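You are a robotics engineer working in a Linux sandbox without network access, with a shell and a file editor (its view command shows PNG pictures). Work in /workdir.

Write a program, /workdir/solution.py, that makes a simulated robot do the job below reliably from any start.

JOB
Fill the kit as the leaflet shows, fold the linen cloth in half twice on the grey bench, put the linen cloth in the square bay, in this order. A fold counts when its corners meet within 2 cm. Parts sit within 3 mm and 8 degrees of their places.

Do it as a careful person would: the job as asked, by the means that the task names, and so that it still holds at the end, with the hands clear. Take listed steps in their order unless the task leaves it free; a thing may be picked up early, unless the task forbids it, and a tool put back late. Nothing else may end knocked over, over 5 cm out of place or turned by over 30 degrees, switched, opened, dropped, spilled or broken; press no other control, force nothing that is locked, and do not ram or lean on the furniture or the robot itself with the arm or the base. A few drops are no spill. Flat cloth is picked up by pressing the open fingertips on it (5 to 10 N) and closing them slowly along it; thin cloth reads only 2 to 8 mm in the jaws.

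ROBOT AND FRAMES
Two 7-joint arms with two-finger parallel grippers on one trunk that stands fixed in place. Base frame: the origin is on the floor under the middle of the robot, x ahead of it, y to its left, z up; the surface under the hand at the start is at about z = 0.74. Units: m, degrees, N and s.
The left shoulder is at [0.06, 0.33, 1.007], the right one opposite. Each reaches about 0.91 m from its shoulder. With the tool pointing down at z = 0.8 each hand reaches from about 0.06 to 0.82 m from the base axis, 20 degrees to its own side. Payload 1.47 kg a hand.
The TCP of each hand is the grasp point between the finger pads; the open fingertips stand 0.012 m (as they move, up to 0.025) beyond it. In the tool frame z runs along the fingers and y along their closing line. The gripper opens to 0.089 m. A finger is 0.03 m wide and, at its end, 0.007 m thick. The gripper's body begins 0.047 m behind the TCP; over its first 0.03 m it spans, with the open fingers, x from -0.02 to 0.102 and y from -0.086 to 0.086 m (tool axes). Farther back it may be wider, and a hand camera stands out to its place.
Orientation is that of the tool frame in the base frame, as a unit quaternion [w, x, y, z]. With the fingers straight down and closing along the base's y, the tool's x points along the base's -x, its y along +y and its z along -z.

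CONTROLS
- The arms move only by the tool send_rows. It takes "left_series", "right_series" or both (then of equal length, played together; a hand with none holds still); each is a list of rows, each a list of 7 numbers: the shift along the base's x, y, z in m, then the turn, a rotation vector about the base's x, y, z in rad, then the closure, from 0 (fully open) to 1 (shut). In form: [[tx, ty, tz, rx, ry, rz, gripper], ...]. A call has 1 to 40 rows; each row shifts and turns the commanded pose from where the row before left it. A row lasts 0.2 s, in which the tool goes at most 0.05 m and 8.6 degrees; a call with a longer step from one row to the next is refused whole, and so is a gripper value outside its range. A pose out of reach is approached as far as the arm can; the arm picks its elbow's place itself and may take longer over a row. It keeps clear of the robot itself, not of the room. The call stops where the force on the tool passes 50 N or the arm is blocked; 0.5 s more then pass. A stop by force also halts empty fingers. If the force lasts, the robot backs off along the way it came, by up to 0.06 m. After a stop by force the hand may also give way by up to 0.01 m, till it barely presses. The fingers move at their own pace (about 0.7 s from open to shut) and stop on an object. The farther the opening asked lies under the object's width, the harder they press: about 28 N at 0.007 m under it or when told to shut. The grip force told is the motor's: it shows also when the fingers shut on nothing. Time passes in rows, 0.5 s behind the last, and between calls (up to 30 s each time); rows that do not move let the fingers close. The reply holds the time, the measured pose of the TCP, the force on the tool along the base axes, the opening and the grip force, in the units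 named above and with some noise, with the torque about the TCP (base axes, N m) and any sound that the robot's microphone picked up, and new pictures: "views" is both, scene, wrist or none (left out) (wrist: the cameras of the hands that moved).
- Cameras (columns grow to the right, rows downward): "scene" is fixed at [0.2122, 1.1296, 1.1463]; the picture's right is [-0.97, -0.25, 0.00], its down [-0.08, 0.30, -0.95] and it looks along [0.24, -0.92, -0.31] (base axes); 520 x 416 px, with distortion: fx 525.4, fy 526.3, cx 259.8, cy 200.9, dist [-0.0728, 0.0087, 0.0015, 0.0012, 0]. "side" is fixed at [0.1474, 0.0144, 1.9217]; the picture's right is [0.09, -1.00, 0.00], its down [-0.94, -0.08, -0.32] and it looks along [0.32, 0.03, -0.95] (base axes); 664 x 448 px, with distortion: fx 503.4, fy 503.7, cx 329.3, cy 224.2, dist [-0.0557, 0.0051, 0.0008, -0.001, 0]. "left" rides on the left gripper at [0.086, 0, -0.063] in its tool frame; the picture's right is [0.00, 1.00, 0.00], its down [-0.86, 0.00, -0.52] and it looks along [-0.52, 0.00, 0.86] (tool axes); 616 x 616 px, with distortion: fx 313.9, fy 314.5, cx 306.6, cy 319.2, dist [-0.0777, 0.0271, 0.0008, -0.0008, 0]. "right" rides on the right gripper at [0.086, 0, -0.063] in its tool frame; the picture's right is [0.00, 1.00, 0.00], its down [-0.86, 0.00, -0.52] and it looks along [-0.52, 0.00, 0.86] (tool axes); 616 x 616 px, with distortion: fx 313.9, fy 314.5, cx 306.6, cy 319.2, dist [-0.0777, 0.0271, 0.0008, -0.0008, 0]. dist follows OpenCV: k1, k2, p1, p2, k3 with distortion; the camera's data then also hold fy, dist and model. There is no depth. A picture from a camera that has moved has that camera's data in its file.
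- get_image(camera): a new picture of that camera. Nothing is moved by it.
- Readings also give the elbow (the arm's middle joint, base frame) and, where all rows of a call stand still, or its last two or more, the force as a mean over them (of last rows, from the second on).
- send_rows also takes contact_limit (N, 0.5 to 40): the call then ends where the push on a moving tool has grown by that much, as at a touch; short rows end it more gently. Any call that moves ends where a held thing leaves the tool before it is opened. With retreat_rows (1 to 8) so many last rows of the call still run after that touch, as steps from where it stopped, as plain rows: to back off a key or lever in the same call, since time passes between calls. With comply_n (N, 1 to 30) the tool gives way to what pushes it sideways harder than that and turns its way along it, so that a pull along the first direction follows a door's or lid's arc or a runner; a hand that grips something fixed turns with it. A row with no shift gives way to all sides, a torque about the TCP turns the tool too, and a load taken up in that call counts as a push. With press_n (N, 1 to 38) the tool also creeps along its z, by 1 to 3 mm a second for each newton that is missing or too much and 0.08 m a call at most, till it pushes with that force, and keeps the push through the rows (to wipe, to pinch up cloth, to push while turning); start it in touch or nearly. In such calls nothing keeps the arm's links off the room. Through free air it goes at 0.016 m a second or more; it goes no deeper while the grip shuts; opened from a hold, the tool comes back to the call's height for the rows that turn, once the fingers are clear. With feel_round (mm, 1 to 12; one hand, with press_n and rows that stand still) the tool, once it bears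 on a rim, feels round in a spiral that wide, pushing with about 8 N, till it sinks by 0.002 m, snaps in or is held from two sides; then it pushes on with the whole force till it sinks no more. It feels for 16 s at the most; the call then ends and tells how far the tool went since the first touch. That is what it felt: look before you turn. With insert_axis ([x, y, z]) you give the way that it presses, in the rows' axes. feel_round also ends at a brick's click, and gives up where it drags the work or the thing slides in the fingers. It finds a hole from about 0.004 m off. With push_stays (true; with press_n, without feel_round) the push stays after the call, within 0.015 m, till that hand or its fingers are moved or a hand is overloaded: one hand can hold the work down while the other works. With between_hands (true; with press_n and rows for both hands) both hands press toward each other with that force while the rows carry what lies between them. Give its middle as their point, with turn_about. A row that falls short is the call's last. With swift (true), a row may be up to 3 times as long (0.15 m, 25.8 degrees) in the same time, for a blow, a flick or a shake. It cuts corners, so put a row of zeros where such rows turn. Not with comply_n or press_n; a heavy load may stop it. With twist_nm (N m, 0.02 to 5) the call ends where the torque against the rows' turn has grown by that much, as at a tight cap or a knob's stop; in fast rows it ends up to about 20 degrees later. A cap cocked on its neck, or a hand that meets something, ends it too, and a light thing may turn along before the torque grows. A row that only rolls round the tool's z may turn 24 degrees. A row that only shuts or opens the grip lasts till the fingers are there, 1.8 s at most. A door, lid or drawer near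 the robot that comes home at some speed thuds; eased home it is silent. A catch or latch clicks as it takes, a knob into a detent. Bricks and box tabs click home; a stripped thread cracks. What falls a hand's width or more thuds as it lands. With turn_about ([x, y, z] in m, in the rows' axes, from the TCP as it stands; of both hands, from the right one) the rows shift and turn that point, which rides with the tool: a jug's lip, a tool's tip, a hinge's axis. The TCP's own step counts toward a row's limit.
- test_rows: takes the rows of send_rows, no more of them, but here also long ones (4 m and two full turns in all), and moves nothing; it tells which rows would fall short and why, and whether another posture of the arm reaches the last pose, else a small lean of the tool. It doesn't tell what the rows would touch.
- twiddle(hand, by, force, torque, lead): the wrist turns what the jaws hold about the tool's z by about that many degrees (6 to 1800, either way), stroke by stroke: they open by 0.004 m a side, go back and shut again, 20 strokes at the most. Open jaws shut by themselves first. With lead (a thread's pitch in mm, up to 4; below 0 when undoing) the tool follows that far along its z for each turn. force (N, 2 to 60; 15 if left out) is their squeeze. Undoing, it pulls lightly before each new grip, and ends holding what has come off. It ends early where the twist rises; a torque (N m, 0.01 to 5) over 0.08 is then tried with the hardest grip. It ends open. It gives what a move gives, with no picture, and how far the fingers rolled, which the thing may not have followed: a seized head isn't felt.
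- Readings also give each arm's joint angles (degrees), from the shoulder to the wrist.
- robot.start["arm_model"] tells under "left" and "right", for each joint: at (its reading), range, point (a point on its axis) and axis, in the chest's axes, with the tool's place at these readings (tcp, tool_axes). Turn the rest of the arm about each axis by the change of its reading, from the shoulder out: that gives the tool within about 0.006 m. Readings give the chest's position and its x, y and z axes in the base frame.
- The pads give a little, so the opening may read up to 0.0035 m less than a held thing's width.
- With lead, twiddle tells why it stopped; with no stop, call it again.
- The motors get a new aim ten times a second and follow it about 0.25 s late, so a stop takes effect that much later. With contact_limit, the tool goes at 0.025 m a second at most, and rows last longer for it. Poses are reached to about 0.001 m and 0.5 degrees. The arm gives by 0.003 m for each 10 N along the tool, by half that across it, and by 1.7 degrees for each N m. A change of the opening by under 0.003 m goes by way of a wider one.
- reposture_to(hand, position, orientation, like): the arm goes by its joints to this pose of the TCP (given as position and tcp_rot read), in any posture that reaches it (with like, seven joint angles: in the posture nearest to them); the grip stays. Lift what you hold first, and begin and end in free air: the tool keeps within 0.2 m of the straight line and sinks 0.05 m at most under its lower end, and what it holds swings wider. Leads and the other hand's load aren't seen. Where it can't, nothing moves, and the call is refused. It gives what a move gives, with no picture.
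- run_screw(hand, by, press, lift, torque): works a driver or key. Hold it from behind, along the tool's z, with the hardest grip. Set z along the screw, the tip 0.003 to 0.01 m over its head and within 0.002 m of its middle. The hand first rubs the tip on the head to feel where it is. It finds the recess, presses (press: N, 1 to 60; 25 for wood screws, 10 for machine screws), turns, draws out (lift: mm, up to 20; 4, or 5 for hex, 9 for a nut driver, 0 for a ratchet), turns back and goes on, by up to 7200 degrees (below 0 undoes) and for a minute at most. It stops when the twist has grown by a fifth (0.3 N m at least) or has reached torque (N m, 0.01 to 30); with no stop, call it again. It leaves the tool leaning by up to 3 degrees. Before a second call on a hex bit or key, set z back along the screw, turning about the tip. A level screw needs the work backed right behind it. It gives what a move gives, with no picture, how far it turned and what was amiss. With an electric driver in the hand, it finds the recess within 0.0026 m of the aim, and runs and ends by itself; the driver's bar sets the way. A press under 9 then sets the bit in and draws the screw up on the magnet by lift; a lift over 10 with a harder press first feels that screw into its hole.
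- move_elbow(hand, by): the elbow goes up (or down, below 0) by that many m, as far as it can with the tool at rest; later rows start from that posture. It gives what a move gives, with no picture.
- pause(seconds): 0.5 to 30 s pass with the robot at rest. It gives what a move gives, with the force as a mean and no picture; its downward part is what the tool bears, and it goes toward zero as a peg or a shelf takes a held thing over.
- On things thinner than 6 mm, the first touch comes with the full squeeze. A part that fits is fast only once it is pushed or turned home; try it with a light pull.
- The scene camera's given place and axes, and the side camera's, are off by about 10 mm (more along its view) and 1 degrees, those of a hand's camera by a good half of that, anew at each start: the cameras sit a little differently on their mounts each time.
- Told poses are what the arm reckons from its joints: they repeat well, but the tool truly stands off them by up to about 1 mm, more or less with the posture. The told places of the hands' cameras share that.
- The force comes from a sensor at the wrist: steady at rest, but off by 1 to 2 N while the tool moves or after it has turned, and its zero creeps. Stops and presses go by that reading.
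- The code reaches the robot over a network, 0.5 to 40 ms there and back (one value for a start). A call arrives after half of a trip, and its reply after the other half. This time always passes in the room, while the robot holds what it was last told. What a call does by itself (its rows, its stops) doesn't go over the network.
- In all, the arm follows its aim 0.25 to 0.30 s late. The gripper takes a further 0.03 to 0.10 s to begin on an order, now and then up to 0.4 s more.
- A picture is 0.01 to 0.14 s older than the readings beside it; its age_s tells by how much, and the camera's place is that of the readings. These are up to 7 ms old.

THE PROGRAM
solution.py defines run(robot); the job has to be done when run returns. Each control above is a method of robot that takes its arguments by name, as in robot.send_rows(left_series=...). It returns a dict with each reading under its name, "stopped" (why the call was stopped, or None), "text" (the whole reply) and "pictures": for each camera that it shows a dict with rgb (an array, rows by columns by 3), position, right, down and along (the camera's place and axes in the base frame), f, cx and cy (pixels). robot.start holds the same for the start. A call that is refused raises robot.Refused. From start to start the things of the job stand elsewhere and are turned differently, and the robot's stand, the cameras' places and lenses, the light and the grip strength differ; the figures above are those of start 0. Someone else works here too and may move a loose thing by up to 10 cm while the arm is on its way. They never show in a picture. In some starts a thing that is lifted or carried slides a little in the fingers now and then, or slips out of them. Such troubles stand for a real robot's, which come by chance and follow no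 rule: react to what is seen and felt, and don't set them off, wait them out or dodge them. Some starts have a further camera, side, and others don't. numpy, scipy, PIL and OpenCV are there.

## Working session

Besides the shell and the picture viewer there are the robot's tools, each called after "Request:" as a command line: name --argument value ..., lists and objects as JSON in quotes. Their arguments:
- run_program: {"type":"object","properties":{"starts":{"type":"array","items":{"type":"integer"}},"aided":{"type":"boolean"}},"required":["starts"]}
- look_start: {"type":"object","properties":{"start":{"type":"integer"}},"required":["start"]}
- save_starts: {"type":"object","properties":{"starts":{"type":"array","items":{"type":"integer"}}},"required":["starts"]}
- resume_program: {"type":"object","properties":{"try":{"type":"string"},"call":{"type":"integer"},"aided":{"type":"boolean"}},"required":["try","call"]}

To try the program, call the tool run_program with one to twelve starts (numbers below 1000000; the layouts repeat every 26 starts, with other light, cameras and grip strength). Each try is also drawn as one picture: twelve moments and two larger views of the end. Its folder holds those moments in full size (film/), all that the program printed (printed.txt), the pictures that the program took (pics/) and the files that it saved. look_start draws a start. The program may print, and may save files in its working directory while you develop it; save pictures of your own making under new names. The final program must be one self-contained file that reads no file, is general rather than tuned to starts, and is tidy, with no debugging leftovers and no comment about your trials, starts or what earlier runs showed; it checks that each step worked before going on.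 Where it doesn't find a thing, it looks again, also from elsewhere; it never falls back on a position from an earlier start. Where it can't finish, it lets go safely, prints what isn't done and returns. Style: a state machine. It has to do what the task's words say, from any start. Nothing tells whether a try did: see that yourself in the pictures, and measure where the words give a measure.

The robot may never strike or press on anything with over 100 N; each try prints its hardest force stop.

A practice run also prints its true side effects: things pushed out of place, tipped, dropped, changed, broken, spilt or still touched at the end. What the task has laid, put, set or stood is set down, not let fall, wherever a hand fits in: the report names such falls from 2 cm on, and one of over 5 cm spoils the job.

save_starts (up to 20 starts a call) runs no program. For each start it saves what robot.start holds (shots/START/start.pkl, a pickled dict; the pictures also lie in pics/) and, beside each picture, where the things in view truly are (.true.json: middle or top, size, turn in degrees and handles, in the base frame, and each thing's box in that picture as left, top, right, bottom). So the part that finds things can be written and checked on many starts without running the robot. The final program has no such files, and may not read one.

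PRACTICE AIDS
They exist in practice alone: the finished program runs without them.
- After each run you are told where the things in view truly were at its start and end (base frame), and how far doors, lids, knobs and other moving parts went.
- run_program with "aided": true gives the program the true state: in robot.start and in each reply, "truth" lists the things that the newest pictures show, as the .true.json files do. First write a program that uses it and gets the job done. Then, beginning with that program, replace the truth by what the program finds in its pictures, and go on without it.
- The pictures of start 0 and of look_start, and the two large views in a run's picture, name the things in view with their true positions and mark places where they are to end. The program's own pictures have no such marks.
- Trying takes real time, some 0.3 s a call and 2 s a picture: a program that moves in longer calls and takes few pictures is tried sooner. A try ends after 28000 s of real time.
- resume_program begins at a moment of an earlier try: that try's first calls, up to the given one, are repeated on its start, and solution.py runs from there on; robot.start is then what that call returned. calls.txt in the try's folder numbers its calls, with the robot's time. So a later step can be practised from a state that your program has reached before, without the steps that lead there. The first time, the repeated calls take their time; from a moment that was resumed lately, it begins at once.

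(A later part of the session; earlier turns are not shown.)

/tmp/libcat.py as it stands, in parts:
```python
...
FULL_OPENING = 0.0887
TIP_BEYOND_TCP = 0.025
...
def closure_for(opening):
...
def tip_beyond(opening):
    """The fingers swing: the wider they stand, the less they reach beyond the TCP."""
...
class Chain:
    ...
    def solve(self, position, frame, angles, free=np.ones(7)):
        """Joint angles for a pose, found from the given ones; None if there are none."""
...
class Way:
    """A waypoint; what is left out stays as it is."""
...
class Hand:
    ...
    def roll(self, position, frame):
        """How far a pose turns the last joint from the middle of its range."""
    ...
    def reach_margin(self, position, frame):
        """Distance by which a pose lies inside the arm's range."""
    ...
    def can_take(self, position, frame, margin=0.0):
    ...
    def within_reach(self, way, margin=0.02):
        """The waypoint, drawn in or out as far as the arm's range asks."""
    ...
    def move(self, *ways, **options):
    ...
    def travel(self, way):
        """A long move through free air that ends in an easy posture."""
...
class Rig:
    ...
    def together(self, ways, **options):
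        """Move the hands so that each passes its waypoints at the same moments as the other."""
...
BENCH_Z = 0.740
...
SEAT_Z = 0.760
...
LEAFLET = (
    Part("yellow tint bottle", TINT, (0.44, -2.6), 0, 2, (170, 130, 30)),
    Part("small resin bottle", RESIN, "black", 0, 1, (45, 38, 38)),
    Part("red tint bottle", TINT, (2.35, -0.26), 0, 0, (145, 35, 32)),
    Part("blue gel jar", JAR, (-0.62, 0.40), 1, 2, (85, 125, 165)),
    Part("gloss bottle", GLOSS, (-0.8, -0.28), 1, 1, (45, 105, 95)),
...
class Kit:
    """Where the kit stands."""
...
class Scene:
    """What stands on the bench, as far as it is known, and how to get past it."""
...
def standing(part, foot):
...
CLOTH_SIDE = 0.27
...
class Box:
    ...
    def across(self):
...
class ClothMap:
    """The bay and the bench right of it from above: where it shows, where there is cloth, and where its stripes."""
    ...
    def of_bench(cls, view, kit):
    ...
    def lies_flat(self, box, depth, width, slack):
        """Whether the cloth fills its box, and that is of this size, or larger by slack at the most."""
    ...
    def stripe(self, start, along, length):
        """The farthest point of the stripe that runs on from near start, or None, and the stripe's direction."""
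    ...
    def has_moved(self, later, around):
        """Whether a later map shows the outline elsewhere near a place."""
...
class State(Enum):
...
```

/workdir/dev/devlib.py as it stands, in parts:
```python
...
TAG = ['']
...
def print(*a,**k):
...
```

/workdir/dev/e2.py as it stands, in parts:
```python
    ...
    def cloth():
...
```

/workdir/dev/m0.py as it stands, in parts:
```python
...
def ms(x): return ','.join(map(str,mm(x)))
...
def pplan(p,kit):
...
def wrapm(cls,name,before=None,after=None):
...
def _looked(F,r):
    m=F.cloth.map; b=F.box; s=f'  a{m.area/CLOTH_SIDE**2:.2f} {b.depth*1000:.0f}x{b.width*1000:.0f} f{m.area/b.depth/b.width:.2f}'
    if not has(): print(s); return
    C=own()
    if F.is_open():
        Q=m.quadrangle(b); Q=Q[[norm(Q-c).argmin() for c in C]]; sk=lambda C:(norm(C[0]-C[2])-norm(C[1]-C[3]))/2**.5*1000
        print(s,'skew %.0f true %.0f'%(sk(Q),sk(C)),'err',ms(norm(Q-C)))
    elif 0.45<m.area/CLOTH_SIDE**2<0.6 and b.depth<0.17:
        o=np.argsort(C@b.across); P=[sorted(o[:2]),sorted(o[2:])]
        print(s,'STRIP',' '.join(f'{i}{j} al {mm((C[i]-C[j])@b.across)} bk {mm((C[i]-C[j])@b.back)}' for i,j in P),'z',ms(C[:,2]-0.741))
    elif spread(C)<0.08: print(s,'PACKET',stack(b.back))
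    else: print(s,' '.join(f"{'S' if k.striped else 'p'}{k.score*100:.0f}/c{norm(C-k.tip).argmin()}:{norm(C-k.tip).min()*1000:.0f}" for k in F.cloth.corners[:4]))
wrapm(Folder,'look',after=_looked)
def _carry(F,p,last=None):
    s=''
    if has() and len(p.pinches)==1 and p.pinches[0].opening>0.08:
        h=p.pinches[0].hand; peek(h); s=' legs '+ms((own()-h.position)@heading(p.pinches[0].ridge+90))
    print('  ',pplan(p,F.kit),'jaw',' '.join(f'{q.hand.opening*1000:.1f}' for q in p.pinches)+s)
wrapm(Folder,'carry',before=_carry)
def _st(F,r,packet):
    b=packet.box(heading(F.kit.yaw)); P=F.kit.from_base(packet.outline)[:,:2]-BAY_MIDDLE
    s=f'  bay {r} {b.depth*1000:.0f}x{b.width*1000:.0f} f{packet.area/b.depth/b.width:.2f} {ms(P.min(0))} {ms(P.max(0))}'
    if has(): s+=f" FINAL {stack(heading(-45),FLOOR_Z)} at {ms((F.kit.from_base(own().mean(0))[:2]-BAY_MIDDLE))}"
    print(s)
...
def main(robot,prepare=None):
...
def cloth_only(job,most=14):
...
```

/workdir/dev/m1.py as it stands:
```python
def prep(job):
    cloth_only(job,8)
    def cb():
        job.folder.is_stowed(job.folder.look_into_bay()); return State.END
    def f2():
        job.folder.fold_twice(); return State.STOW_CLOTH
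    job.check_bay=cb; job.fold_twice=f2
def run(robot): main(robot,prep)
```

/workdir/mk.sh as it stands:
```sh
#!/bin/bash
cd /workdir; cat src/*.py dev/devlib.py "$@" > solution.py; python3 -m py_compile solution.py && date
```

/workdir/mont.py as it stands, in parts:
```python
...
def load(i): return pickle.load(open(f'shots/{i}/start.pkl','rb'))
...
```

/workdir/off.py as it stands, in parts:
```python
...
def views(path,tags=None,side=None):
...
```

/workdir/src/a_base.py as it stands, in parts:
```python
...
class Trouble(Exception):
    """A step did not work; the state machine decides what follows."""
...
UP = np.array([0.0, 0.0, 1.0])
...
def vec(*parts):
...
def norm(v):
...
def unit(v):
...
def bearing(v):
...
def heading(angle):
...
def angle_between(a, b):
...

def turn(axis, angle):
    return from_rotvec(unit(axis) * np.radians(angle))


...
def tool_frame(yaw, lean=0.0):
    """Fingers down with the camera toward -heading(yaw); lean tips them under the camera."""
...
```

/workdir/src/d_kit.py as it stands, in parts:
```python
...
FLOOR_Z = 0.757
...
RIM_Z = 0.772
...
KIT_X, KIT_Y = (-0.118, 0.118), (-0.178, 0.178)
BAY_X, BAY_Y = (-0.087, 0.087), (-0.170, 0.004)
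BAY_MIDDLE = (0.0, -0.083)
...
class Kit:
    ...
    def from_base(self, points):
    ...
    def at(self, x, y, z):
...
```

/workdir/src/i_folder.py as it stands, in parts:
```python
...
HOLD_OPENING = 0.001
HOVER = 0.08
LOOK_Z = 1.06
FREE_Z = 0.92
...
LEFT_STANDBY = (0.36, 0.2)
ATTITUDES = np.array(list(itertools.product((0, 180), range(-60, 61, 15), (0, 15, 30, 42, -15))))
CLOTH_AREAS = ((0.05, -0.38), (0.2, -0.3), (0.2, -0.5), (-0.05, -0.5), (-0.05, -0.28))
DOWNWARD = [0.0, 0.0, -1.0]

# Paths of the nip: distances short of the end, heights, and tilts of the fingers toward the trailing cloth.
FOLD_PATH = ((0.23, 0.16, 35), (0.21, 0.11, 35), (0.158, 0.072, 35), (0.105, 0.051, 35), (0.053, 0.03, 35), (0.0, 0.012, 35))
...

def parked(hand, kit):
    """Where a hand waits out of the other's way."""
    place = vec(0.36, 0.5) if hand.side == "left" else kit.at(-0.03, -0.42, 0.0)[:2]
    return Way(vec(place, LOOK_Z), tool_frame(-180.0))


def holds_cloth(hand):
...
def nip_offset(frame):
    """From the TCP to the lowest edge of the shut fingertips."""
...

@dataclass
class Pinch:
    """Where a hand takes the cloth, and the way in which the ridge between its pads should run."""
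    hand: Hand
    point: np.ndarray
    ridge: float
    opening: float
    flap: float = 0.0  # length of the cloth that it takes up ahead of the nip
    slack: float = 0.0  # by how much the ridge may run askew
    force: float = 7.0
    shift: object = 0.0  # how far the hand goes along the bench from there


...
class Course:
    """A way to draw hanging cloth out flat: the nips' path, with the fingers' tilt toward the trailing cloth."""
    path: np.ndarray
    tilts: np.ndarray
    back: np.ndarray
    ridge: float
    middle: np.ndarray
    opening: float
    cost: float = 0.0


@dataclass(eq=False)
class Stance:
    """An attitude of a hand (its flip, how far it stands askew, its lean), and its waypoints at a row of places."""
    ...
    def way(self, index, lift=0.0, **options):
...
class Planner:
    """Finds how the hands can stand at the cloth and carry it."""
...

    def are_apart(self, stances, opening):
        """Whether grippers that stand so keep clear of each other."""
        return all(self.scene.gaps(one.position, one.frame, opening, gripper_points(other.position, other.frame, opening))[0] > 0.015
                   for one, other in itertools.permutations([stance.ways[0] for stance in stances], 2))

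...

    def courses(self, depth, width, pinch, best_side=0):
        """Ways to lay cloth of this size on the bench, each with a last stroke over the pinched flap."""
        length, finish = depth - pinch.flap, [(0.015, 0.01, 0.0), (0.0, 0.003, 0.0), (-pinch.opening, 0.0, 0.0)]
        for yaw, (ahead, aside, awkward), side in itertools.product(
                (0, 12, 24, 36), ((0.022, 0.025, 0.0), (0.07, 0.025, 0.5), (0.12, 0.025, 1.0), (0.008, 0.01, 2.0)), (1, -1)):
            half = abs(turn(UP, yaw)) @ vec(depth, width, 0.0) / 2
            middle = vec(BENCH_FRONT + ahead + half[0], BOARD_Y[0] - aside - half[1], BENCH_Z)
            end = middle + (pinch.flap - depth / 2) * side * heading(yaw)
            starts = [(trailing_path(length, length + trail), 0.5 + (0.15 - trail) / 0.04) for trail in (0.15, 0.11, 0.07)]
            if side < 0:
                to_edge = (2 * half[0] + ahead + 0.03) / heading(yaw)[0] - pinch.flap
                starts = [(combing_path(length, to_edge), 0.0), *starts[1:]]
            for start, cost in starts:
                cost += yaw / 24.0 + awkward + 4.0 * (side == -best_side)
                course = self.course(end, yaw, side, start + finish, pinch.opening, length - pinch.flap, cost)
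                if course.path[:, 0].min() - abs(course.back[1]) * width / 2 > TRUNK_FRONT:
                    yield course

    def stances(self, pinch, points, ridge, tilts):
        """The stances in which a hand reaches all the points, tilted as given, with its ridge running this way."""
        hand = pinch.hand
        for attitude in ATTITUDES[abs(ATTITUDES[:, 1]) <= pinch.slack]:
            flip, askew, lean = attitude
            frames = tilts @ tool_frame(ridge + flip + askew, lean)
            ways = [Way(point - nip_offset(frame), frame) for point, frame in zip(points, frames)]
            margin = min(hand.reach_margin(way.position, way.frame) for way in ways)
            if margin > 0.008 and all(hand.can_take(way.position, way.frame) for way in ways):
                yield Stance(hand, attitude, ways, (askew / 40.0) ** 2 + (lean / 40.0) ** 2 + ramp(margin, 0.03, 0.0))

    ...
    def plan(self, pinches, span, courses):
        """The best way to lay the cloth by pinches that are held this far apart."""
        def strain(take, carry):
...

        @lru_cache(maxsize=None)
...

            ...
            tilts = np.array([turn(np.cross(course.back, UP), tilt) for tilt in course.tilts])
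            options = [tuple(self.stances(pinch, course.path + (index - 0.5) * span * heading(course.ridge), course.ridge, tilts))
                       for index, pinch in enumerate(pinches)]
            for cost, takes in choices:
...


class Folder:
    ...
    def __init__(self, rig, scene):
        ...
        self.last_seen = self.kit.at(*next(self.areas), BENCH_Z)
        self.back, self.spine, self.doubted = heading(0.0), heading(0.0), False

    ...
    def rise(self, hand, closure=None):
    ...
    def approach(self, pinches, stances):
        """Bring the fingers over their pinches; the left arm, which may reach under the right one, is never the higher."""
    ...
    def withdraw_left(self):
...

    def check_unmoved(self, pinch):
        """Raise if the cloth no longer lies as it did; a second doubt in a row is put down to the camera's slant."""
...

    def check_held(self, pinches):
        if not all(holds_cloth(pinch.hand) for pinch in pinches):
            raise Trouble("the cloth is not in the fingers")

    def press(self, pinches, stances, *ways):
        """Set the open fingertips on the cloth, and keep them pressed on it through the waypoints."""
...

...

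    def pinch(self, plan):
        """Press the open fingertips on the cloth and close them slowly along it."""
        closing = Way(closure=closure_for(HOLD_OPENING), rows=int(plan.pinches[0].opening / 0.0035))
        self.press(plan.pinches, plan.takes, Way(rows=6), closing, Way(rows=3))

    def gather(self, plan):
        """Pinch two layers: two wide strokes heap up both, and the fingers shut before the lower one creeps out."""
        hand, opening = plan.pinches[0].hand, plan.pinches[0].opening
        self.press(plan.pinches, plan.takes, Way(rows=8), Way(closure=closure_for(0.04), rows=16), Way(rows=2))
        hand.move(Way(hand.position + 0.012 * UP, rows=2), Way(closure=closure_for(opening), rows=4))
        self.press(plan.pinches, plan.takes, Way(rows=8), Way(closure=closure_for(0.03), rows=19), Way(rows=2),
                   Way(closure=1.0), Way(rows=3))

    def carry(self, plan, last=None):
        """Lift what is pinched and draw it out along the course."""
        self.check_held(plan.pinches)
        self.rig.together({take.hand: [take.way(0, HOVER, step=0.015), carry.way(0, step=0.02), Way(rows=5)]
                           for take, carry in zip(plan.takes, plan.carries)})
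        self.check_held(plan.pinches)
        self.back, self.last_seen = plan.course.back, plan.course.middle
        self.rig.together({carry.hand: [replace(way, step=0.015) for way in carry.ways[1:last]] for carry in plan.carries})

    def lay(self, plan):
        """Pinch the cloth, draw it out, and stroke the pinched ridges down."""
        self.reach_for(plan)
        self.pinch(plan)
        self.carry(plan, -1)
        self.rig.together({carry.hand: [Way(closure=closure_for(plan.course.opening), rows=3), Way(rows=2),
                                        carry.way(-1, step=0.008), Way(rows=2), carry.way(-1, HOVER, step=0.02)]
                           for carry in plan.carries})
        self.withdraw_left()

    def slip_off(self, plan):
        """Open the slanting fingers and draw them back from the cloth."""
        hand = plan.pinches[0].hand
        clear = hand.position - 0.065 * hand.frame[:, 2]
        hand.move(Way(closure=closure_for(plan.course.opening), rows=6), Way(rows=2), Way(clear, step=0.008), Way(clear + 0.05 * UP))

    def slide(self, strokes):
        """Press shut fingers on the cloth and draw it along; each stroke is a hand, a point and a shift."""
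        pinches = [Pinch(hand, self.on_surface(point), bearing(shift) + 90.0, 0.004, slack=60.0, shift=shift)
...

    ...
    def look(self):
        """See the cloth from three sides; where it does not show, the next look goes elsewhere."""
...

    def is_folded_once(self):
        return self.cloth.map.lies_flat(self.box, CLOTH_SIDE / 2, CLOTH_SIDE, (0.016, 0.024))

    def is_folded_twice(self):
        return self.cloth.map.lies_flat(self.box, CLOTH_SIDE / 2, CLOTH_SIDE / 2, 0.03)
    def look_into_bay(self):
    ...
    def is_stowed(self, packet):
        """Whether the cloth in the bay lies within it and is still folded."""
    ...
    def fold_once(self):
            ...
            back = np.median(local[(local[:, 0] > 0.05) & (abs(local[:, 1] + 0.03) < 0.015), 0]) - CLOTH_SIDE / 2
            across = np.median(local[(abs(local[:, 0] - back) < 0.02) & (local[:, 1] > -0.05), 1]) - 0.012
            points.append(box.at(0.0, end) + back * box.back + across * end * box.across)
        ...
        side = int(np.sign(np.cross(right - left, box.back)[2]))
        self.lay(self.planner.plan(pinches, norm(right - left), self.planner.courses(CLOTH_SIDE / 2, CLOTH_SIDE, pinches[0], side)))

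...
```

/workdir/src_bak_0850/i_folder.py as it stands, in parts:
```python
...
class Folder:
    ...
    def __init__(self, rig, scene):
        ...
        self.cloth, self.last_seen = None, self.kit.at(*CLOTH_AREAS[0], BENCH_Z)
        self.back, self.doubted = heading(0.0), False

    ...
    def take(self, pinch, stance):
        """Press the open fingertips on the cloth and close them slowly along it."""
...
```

View /workdir/v/a.png

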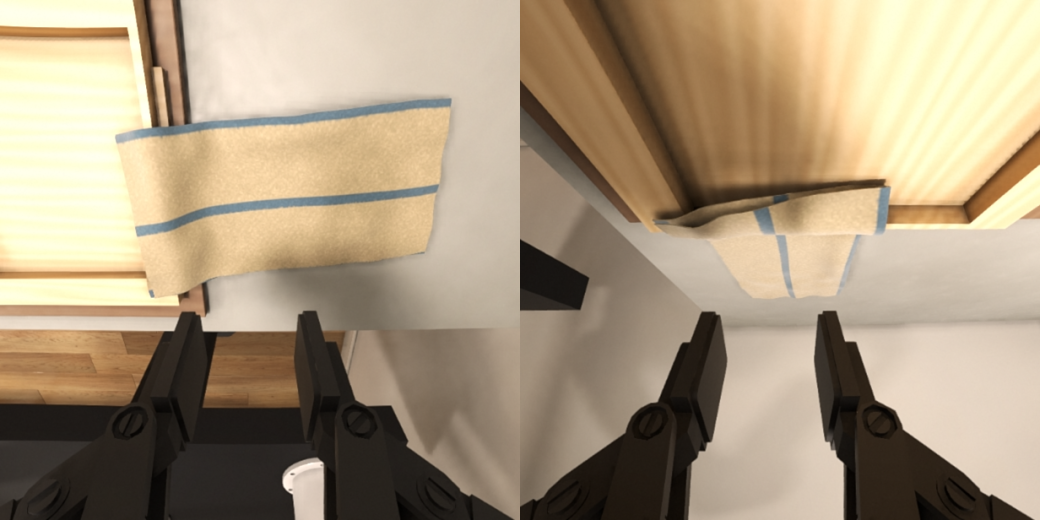

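```bash
cd /workdir && python3 - <<'F'
s=open('src/i_folder.py').read()
def cut(a,b,new=''):
    global s
    i=s.index(a); j=s.index(b,i) if b else len(s); s=s[:i]+new+s[j:]
def rep(a,b):
    global s
    assert s.count(a)==1,(a,s.count(a)); s=s.replace(a,b)
cut("# Paths of the nip: distances","def parked",'''# The strip is propped on the rim of the bay, so that a finger can get under its end.
OVERHANG = 0.022
PROP_RISE = vec(0.0, -0.012, 0.038)

# Paths of the lower pad's edge at a bite: how far it has gone in, its height, the fingers' tilt, their opening.
RIM_BITE = ((-0.018, -0.007, 45, 0.03), (0.0, -0.007, 45, 0.03), (0.0106, 0.0036, 45, 0.0))
CREASE_BITE = ((-0.007, 0.0006, 7, 0.085), (0.004, 0.0006, 7, 0.074), (0.007, 0.007, 20, 0.07), (0.011, 0.013, 45, 0.045),
               (0.011, 0.013, 45, 0.025), (0.011, 0.013, 45, 0.008), (0.012, 0.006, 45, 0.008), (0.012, 0.006, 45, 0.0))

# The path of the crease into the bay: how far it is short of its end, its height over the floor, the fingers' tilt.
BAY_PATH = ((0.14, 0.033, 30), (0.05, 0.028, 15), (0.0, 0.012, 15))
BAY_END = (0.0, BAY_MIDDLE[1] + 0.056, FLOOR_Z)


''')
rep('''@dataclass
class Pinch:''','''def slanted(hand, point, inward, tilt):
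    """The frame in which the fingers close along inward, and point that way by the tilt."""
    upright = min((tool_frame(bearing(inward) + side) for side in (90.0, -90.0)), key=lambda frame: abs(hand.roll(point, frame)))
    return turn(np.cross(inward, UP), tilt) @ upright


def nip_way(point, frame, **options):
    return Way(point - nip_offset(frame), frame, **options)


@dataclass
class Pinch:''')
rep('''    cost: float = 0.0


@dataclass(eq=False)''','''    cost: float = 0.0
    left_aside: object = 0.0  # how far the left nip keeps off the path


@dataclass(eq=False)''')
rep("""    def courses(self, depth, width, pinch, best_side=0):""","""    def courses(self, depth, width, pinch, best_side=0, yaws=(0, 12, 24, 36)):""")
rep("(0, 12, 24, 36), ((0.022","yaws, ((0.022")
rep('''    def stances(self''','''    def folding_courses(self, pinch, span, best_side):
        """Ways to lay the halves on each other on the bench, and then again with their left end on the rim."""
        for course in self.courses(CLOTH_SIDE / 2, CLOTH_SIDE, pinch, best_side, yaws=(0,)):
            x, y, _ = self.kit.from_base(course.middle)
            ahead = np.clip(x, -0.03, 0.02) - x
            left = BAY_Y[0] + OVERHANG - 0.012 - PROP_RISE[1] - span / 2 - y
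            shift = self.kit.at(ahead, left, 0.0) - self.kit.at(0.0, 0.0, 0.0)
            again = course.path + shift
            again[:-4] -= ahead * heading(self.kit.yaw)
            first = len(course.path) - 1
            yield replace(course, path=np.vstack([course.path[:first], again]), tilts=vec(course.tilts[:first], course.tilts),
                          middle=course.middle + shift, left_aside=np.outer(np.arange(2 * first + 1) >= first, PROP_RISE))

    def stances(self''')
rep("""            ways = [Way(point - nip_offset(frame), frame) for point, frame in zip(points, frames)]""","""            ways = [nip_way(point, frame) for point, frame in zip(points, frames)]""")
rep("""            options = [tuple(self.stances(pinch, course.path + (index - 0.5) * span * heading(course.ridge), course.ridge, tilts))
                       for index, pinch in enumerate(pinches)]""","""            half = span / 2 * heading(course.ridge)
            options = [tuple(self.stances(pinch, path, course.ridge, tilts))
                       for pinch, path in zip(pinches, (course.path - half + course.left_aside, course.path + half))]""")
rep("self.back, self.spine, self.doubted = heading(0.0), heading(0.0), False","self.back, self.doubted = heading(0.0), False")
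cut("    def check_unmoved","    def check_held",'''    def check_unmoved(self, hand, point):
        """Raise if the cloth no longer lies as it did; a second doubt in a row is put down to the camera's slant."""
        try:
            moved = self.cloth.map.has_moved(ClothMap.of_bench(hand.look(), self.kit), point)
        except Trouble:
            moved = True
        self.doubted = moved and not self.doubted
        if self.doubted:
            raise Trouble("the cloth has moved")

''')
rep('''    def check_held(self, pinches):
        if not all(holds_cloth(pinch.hand) for pinch in pinches):''','''    def check_held(self, *hands):
        if not all(holds_cloth(hand) for hand in hands):''')
cut("    def press(self","    def slide(",'''    def pinch(self, plan):
        """Press the open fingertips on the cloth and close them slowly along it."""
        if plan.course is None:
            raise Trouble("the hands cannot get at the cloth")
        last = plan.pinches[-1]
        self.approach(plan.pinches, plan.takes)
        if self.cloth:
            self.check_unmoved(last.hand, last.point)
        downs = {take.hand: take.way(0, 0.005, step=0.015) for take in plan.takes}
        for down in downs.values():
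            down.position += (TIP_BEYOND_TCP - tip_beyond(last.opening)) * down.frame[:, 2]
        self.rig.together({hand: [down] for hand, down in downs.items()})
        closing = [Way(rows=6), Way(closure=closure_for(HOLD_OPENING), rows=int(last.opening / 0.0035)), Way(rows=3)]
        self.rig.together({hand: closing for hand in downs}, press_n=PINCH_FORCE, insert_axis=DOWNWARD)

    def draw(self, plan, first=0, last=-1):
        """Lift what is pinched and draw it out along a part of the course."""
        hands = [carry.hand for carry in plan.carries]
        self.check_held(*hands)
        self.rig.together({carry.hand: [Way(carry.hand.position + HOVER * UP, step=0.015), carry.way(first, step=0.02), Way(rows=5)]
                           for carry in plan.carries})
        self.check_held(*hands)
        self.back, self.last_seen = plan.course.back, plan.course.middle
        self.rig.together({carry.hand: [*(replace(way, step=0.015) for way in carry.ways[first + 1:last]), Way(rows=2)]
                           for carry in plan.carries})

    def release(self, plan):
        """Open the fingers and stroke the pinched ridges down."""
        self.rig.together({carry.hand: [Way(closure=closure_for(plan.course.opening), rows=3), Way(rows=2),
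                                        carry.way(-1, step=0.008), Way(rows=2), carry.way(-1, HOVER, step=0.02)]
                           for carry in plan.carries})
        self.withdraw_left()

    def lay(self, plan):
        self.pinch(plan)
        self.draw(plan)
        self.release(plan)

    def bite(self, edge, inward, path):
        """Work the right hand's lower pad under an edge along a path, tilted as far as there is room, and shut the fingers."""
        hand = self.rig.right
        for most in (45.0, 40.0, 35.0, 30.0):
            ways = []
            for ahead, height, tilt, opening in path:
                frame = slanted(hand, edge, inward, min(tilt, most))
                pad = frame @ vec(0.0, -np.sign(frame[:, 1] @ inward) * opening / 2, tip_beyond(opening))
                ways.append(Way(edge + ahead * inward + height * UP - pad, frame, closure_for(opening), 0.005, 5))
            if all(self.planner.allows(hand, way) for way in ways):
                break
        else:
            raise Trouble("the hand cannot get at the cloth's edge")
        self.rise(hand, ways[0].closure)
        hand.travel(hand.within_reach(Way(ways[0].position + 0.12 * UP, ways[0].frame), 0.008))
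        self.check_unmoved(hand, edge)
        hand.move(Way(ways[0].position + 0.02 * UP, step=0.02), *(move for way in ways for move in (way, Way(rows=2))))
        self.check_held(hand)

    def slip_off(self, opening):
        """Raise the upper of the right hand's slanting fingers, and draw the lower one from under the cloth."""
        hand = self.rig.right
        opened = hand.position + (opening / 2 - 0.003) * np.sign(hand.frame[2, 1]) * hand.frame[:, 1]
        clear = opened - 0.035 * hand.frame[:, 2]
        hand.move(Way(opened, closure=closure_for(opening), rows=6), Way(rows=2), Way(clear, step=0.006), Way(clear + 0.05 * UP, step=0.01))

''')
rep("    force: float = 7.0\n","")
rep("HOVER = 0.08\n","PINCH_FORCE = 7.0\nHOVER = 0.08\n")
rep('''    def are_apart(''','''    def allows(self, hand, way):
        opening = FULL_OPENING * (1.0 - way.closure)
        gaps = np.array(self.scene.gaps(way.position, way.frame, opening, self.obstacles))
        return hand.can_take(way.position, way.frame, 0.005) and np.all(gaps > (0.008, -0.002))

    def are_apart(''')
cut("    def is_folded_once","    def is_folded_twice",'''    def overhang(self):
        """Where the middle stripe ends over the bay, or None."""
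        box, rays = self.box, []
        left, rim = box.across * np.sign(box.across[1]), self.kit.at(0.0, KIT_Y[0] + 0.001, RIM_Z)
        start = vec((box.middle + (rim - box.middle)[1] / left[1] * left)[:2], RIM_Z)
        for view, each in zip(self.cloth.views, self.cloth.maps):
            end, _ = each.stripe(start, left, 0.06)
            if end is not None:
                rays.append((view.place, unit(end - view.place)))
        return meeting_point(rays) if len(rays) > 1 else None

    def is_folded_once(self):
        """Whether the cloth lies as a strip with its end over the bay."""
        if not self.cloth.map.lies_flat(self.box, CLOTH_SIDE / 2, CLOTH_SIDE - 0.04, (0.018, 0.035)):
            return False
        end = self.overhang()
        return end is not None and 0.008 < self.kit.from_base(end)[1] - BAY_Y[0] < 0.04

''')
cut("        self.lay(self.planner.plan(pinches, norm(right - left)",None,'''        span = norm(right - left)
        plan = self.planner.plan(pinches, span, self.planner.folding_courses(pinches[0], span, side))
        self.pinch(plan)
        self.draw(plan, 0, len(plan.course.path) // 2)
        self.draw(plan, len(plan.course.path) // 2)
        self.release(plan)

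    def fold_twice(self):
        """Take the strip by the end that overhangs, and turn that over onto the other end like a page."""
        hand, box, near = self.rig.right, self.box, self.overhang()
        far, along = self.cloth.map.stripe(box.middle, box.across * -np.sign(box.across[1]), 0.2)
        if far is None:
            raise Trouble("the stripe does not show")
        room = self.kit.from_base(near)[1] - BAY_Y[0] - 0.01
        self.bite(vec((near + room * along)[:2], RIM_Z), along, RIM_BITE)
        nip, hinge = hand.position + nip_offset(hand.frame), far - (CLOTH_SIDE / 2 - 0.002) * along
        radius, first_tilt = CLOTH_SIDE / 2 - room - 0.01, angle_between(hand.frame[:, 2], -UP)
        first_angle, ways = angle_between(nip - hinge, -along), []

        def on_arc(angle):
            return hinge + radius * (0.94 * heading(angle)[1] * UP - heading(angle)[0] * along)

        for angle in (40.0, 65.0, 90.0, 115.0, 140.0, 165.0, 180.0):
            share = (angle - first_angle) / (180.0 - first_angle)
            point = on_arc(angle) + (1.0 - share) ** 2 * (nip - on_arc(first_angle)) + 0.012 * share ** 2 * UP
            ways.append(nip_way(point, slanted(hand, near, along, first_tilt * (1.0 - share) - 20.0 * share), step=0.01))
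        self.back, self.last_seen = along, (hinge + far) / 2
        hand.move(*ways, Way(rows=2))
        self.check_held(hand)
        self.slip_off(0.04)

    def stow(self):
        """Lift the second crease off the bench, take it, and draw the cloth into the bay by it."""
        hand, box = self.rig.right, self.box
        local = (self.cloth.map.outline - box.middle) @ np.array([box.back, box.across]).T
        crease = box.middle + np.median(local[(local[:, 0] < 0.0) & (abs(local[:, 1]) < 0.015), 0]) * box.back
        self.bite(crease, box.back, CREASE_BITE)
        if not 0.0022 < hand.opening < 0.007:
            raise Trouble("the fingers do not hold the four layers flat")
        back, end = heading(self.kit.yaw - 90.0), self.kit.at(*BAY_END)
        ways = [nip_way(end + short * back + height * UP, slanted(hand, crease, back, tilt), step=0.01) for short, height, tilt in BAY_PATH]
        hand.move(Way(hand.position + 0.044 * UP - 0.025 * box.back, step=0.005), *ways)
        self.check_held(hand)
        self.slip_off(0.02)

''')
open('src/i_folder.py','w').write(s)
s=open('src/a_base.py').read()
rep('''def turn(axis''','''def meeting_point(rays):
    """The point nearest to rays that are given by their starts and directions."""
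    blind = [np.eye(3) - np.outer(along, along) for _, along in rays]
    return np.linalg.solve(sum(blind), sum(each @ start for each, (start, _) in zip(blind, rays)))


def turn(axis''')
open('src/a_base.py','w').write(s)
F
grep -n "lstsq\|linalg.solve" src/d_kit.py src/e_parts.py src/g_filler.py
cat > /tmp/z.py <<'F'
from off import *
import time
L=pickle.load(open('/workdir/layouts.pkl','rb')); print(type(L), (list(L.items()) if isinstance(L,dict) else L)[0])
F
./py /tmp/z.py | cut -c1-400
```

```text
src/e_parts.py:158:            step = np.linalg.solve((effect.T * trust) @ effect + 300.0 * np.eye(len(step)), (effect.T * trust) @ offsets)
<class 'dict'> (0, {'linen cloth': {'name': 'linen cloth', 'centre': [0.571, -0.324, 0.76], 'corners': [[0.463, -0.361, 0.741], [0.644, -0.424, 0.741], [0.639, -0.299, 0.75], [0.494, -0.257, 0.751]], 'top_z': 0.806, 'own_corners': [[0.644, -0.424, 0.741], [0.592, -0.345, 0.741], [0.525, -0.253, 0.741], [0.463, -0.361, 0.741]], 'lies_open': 0.25}, 'class kit': {'name': 'class kit', 'centre': [0.512
```

```bash
cd /workdir && python3 - <<'F'
s=open('src/i_folder.py').read()
def rep(a,b):
    global s
    assert s.count(a)==1,(a,s.count(a)); s=s.replace(a,b)
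rep("best_side=0, yaws=(0, 12, 24, 36)):","best_side=0, yaws=(0, 12, 24, 36), places=BENCH_PLACES):")
rep("""itertools.product(
                yaws, ((0.022, 0.025, 0.0), (0.07, 0.025, 0.5), (0.12, 0.025, 1.0), (0.008, 0.01, 2.0)), (1, -1)):""","""itertools.product(yaws, places, (1, -1)):""")
rep("# The strip is propped","""# Places to lay the cloth: how far from the bench's front and from the board, and what speaks against them.
BENCH_PLACES = ((0.022, 0.025, 0.0), (0.07, 0.025, 0.5), (0.12, 0.025, 1.0), (0.008, 0.01, 2.0))
STRIP_PLACES = ((0.07, 0.015, 0.0), (0.1, 0.015, 0.3), (0.125, 0.015, 0.6), (0.05, 0.008, 1.5))

# The strip is propped""")
i=s.index("        for course in self.courses(CLOTH_SIDE / 2, CLOTH_SIDE, pinch, best_side, yaws"); j=s.index("    def stances(self")
s=s[:i]+'''        for course in self.courses(CLOTH_SIDE / 2, CLOTH_SIDE, pinch, best_side, (0,), STRIP_PLACES):
            left_nip = self.kit.from_base(course.middle)[1] + span / 2 + PROP_RISE[1]
            shift = (BAY_Y[0] + OVERHANG - EDGE_INSET - left_nip) * heading(self.kit.yaw + 90.0)
            propped = np.arange(2 * len(course.path) - 1) >= len(course.path) - 1
            yield replace(course, path=np.vstack([course.path[:-1], course.path + shift]), middle=course.middle + shift,
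                          tilts=vec(course.tilts[:-1], course.tilts), left_aside=np.outer(propped, PROP_RISE))

'''+s[j:]
rep("> -0.05), 1]) - 0.012","> -0.05), 1]) - EDGE_INSET")
rep("PINCH_FORCE = 7.0\n","PINCH_FORCE = 7.0\nEDGE_INSET = 0.012\n")
open('src/i_folder.py','w').write(s)
F
cat > dev/t_fold.py <<'F'
from off import *
import time
L=pickle.load(open('/workdir/layouts.pkl','rb')); rig=views('090_start9')[0].rig
for n,T in sorted(L.items()):
    kit=Kit(np.array(T['class kit']['centre'][:2]),0.0); sc=Scene(rig,kit)
    for p in LEAFLET: sc.placements[p]=standing(p,kit.at(*p.pocket,SEAT_Z))
    P=Planner(sc); out=f'{n} {kit.middle}'
    t=time.time()
    for side in (-1,1):
        m=kit.at(-0.01,-0.357,BENCH_Z); pin=[Pinch(h,m+vec(0,s*0.123,0),-90,0.04,0.02) for h,s in ((rig.left,1),(rig.right,-1))]
        pl=P.plan(pin,0.246,P.folding_courses(pin[0],0.246,side)); c=pl.course
        out+=' | none' if c is None else f" | c{pl.cost:.1f} b{bearing(c.back):.0f} n{len(c.path)} x{kit.from_base(c.middle)[0]:.3f} {[k.attitude[2].item() for k in pl.carries]}"
    R=rig.right; u=heading(-90)
    def most(edge,path):
        for most in (45,40,35,30,25):
            ok=True
            for a,h,t,o in path:
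                f=slanted(R,edge,u,min(t,most)); pad=f@vec(0,-np.sign(f[:,1]@u)*o/2,tip_beyond(o)); ok&=P.allows(R,Way(edge+a*u+h*UP-pad,f,closure_for(o)))
            if ok: return most
    out+=f" rim {[most(kit.at(x,-0.16,RIM_Z),RIM_BITE) for x in (-0.04,0.02)]} crease {[most(kit.at(-0.03,y,BENCH_Z),CREASE_BITE) for y in (-0.265,-0.275,-0.29)]}"
    ws=[nip_way(kit.at(*BAY_END)+s*u+h*UP,slanted(R,kit.at(0,-0.275,0.74),u,t),closure=1.0) for s,h,t in BAY_PATH]
    ws.append(nip_way(kit.at(-0.03,-0.40,0.752),slanted(R,kit.at(0,-0.16,0.74),u,-20),closure=1.0))
    print(out,[int(P.allows(R,w)) for w in ws],mm if 0 else round(min(R.reach_margin(w.position,w.frame) for w in ws),3))
F
./py dev/t_fold.py
```

```text
0 [0.512 0.077] | c0.0 b-180 n11 x-0.029 [0, 0] | c0.7 b0 n17 x-0.030 [0, 0] rim [45, 45] crease [45, 45, 45] [1, 1, 1, 1] 0.075
1 [0.462 0.127] | c0.0 b-180 n11 x-0.029 [0, 0] | c0.5 b0 n17 x-0.030 [0, 0] rim [45, 45] crease [45, 45, 45] [1, 1, 1, 1] 0.071
2 [0.362 0.077] | c2.8 b-180 n17 x0.001 [0, 0] | c2.1 b0 n17 x0.025 [0, -15] rim [45, 45] crease [45, 45, 45] [1, 1, 1, 1] 0.045
3 [ 0.412 -0.023] | c0.0 b-180 n11 x-0.029 [0, 0] | c1.1 b0 n17 x-0.030 [-15, 15] rim [45, 45] crease [45, 45, 45] [1, 1, 1, 1] 0.132
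4 [0.512 0.077] | c0.0 b-180 n11 x-0.029 [0, 0] | c0.7 b0 n17 x-0.030 [0, 0] rim [45, 45] crease [45, 45, 45] [1, 1, 1, 1] 0.075
5 [0.462 0.177] | c0.0 b-180 n11 x-0.029 [0, 0] | c0.5 b0 n17 x-0.030 [0, 0] rim [45, 45] crease [45, 45, 45] [1, 1, 1, 1] 0.032
6 [0.512 0.027] | c0.3 b-180 n11 x-0.029 [-15, 0] | c1.2 b0 n17 x-0.030 [-15, 0] rim [45, 45] crease [45, 45, 45] [1, 1, 1, 1] 0.11
7 [0.512 0.127] | c0.0 b-180 n11 x-0.029 [0, 0] | c0.5 b0 n17 x-0.030 [0, 0] rim [45, 45] crease [45, 45, 45] [1, 1, 1, 1] 0.039
8 [0.462 0.027] | c0.0 b-180 n11 x-0.029 [0, 0] | c0.8 b0 n17 x-0.030 [0, 0] rim [45, 45] crease [45, 45, 45] [1, 1, 1, 1] 0.146
9 [0.562 0.027] | c1.1 b-180 n11 x-0.029 [-15, 0] | c2.6 b0 n17 x-0.029 [30, 0] rim [45, 45] crease [45, 45, 45] [1, 1, 1, 1] 0.072
10 [0.462 0.077] | c0.0 b-180 n11 x-0.029 [0, 0] | c0.5 b0 n17 x-0.030 [0, 0] rim [45, 45] crease [45, 45, 45] [1, 1, 1, 1] 0.11
11 [0.512 0.077] | c0.0 b-180 n11 x-0.029 [0, 0] | c0.7 b0 n17 x-0.030 [0, 0] rim [45, 45] crease [45, 45, 45] [1, 1, 1, 1] 0.075
12 [0.462 0.127] | c0.0 b-180 n11 x-0.029 [0, 0] | c0.5 b0 n17 x-0.030 [0, 0] rim [45, 45] crease [45, 45, 45] [1, 1, 1, 1] 0.071
13 [0.512 0.177] | c0.0 b-180 n11 x-0.029 [0, 0] | c0.5 b0 n17 x-0.030 [0, 0] rim [45, 35] crease [45, 45, 45] [1, 1, 0, 1] 0.001
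14 [0.462 0.077] | c0.0 b-180 n11 x-0.029 [0, 0] | c0.5 b0 n17 x-0.030 [0, 0] rim [45, 45] crease [45, 45, 45] [1, 1, 1, 1] 0.11
15 [0.412 0.077] | c0.0 b-180 n11 x-0.029 [0, 0] | c1.0 b0 n17 x0.001 [0, 0] rim [45, 45] crease [45, 45, 45] [1, 1, 1, 1] 0.093
16 [ 0.512 -0.023] | c1.1 b-180 n11 x-0.029 [30, 0] | c2.2 b0 n17 x-0.030 [30, 0] rim [45, 45] crease [45, 45, 45] [1, 1, 1, 1] 0.142
17 [0.562 0.127] | c0.0 b-180 n11 x-0.029 [0, 0] | c0.8 b0 n17 x-0.029 [-15, 0] rim [45, 35] crease [45, 45, 45] [1, 1, 0, 1] 0.005
18 [0.462 0.027] | c0.0 b-180 n11 x-0.029 [0, 0] | c0.8 b0 n17 x-0.030 [0, 0] rim [45, 45] crease [45, 45, 45] [1, 1, 1, 1] 0.146
19 [0.462 0.127] | c0.0 b-180 n11 x-0.029 [0, 0] | c0.5 b0 n17 x-0.030 [0, 0] rim [45, 45] crease [45, 45, 45] [1, 1, 1, 1] 0.071
20 [0.562 0.077] | c0.3 b-180 n11 x-0.029 [-15, 0] | c1.4 b0 n17 x-0.029 [-15, 0] rim [45, 45] crease [45, 45, 45] [1, 1, 1, 1] 0.039
21 [0.462 0.077] | c0.0 b-180 n11 x-0.029 [0, 0] | c0.5 b0 n17 x-0.030 [0, 0] rim [45, 45] crease [45, 45, 45] [1, 1, 1, 1] 0.11
22 [ 0.512 -0.073] | c1.5 b-180 n11 x-0.029 [30, 0] | c3.6 b0 n17 x-0.030 [30, 0] rim [45, 45] crease [45, 45, 45] [1, 1, 1, 1] 0.171
23 [0.362 0.077] | c2.8 b-180 n17 x0.001 [0, 0] | c2.1 b0 n17 x0.025 [0, -15] rim [45, 45] crease [45, 45, 45] [1, 1, 1, 1] 0.045
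24 [0.512 0.027] | c0.3 b-180 n11 x-0.029 [-15, 0] | c1.2 b0 n17 x-0.030 [-15, 0] rim [45, 45] crease [45, 45, 45] [1, 1, 1, 1] 0.11
25 [0.512 0.077] | c0.0 b-180 n11 x-0.029 [0, 0] | c0.7 b0 n17 x-0.030 [0, 0] rim [45, 45] crease [45, 45, 45] [1, 1, 1, 1] 0.075
```

```bash
cd /workdir && sed -i 's/(0.05, 0.028, 15), (0.0, 0.012, 15))/(0.05, 0.028, 15), (0.0, 0.012, 10))/' src/i_folder.py && python3 - <<'F'
s=open('dev/m0.py').read()
i=s.index("def _carry"); j=s.index("def _st(")
s=s[:i]+'''def _draw(F,p,first=0,last=-1):
    if not first: print('  ',pplan(p,F.kit),'jaw',' '.join(f'{q.hand.opening*1000:.1f}' for q in p.pinches))
wrapm(Folder,'draw',before=_draw)
def _bit(F,r,edge,inward,path): print(f'   bite {F.rig.right.opening*1000:.1f} at',ms(F.kit.from_base(edge)[:2]),f'dir {bearing(inward):.0f}')
wrapm(Folder,'bite',after=_bit)
def _over(F,r):
    if TAG[0]=='find_cloth': print('   overhang',None if r is None else ms(F.kit.from_base(r)-[0,BAY_Y[0],RIM_Z]))
wrapm(Folder,'overhang',after=_over)
'''+s[j:]
s=s.replace("elif 0.45<m.area/CLOTH_SIDE**2<0.6 and b.depth<0.17:","elif 0.38<m.area/CLOTH_SIDE**2<0.6 and b.depth<0.17:")
open('dev/m0.py','w').write(s)
open('dev/m1.py','w').write('''def prep(job):
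    cloth_only(job,9)
    def cb():
        job.folder.is_stowed(job.folder.look_into_bay()); return State.END
    job.check_bay=cb
def run(robot): main(robot,prep)
''')
F
./mk.sh dev/m0.py dev/m1.py
```

```text
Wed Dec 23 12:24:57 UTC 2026
```

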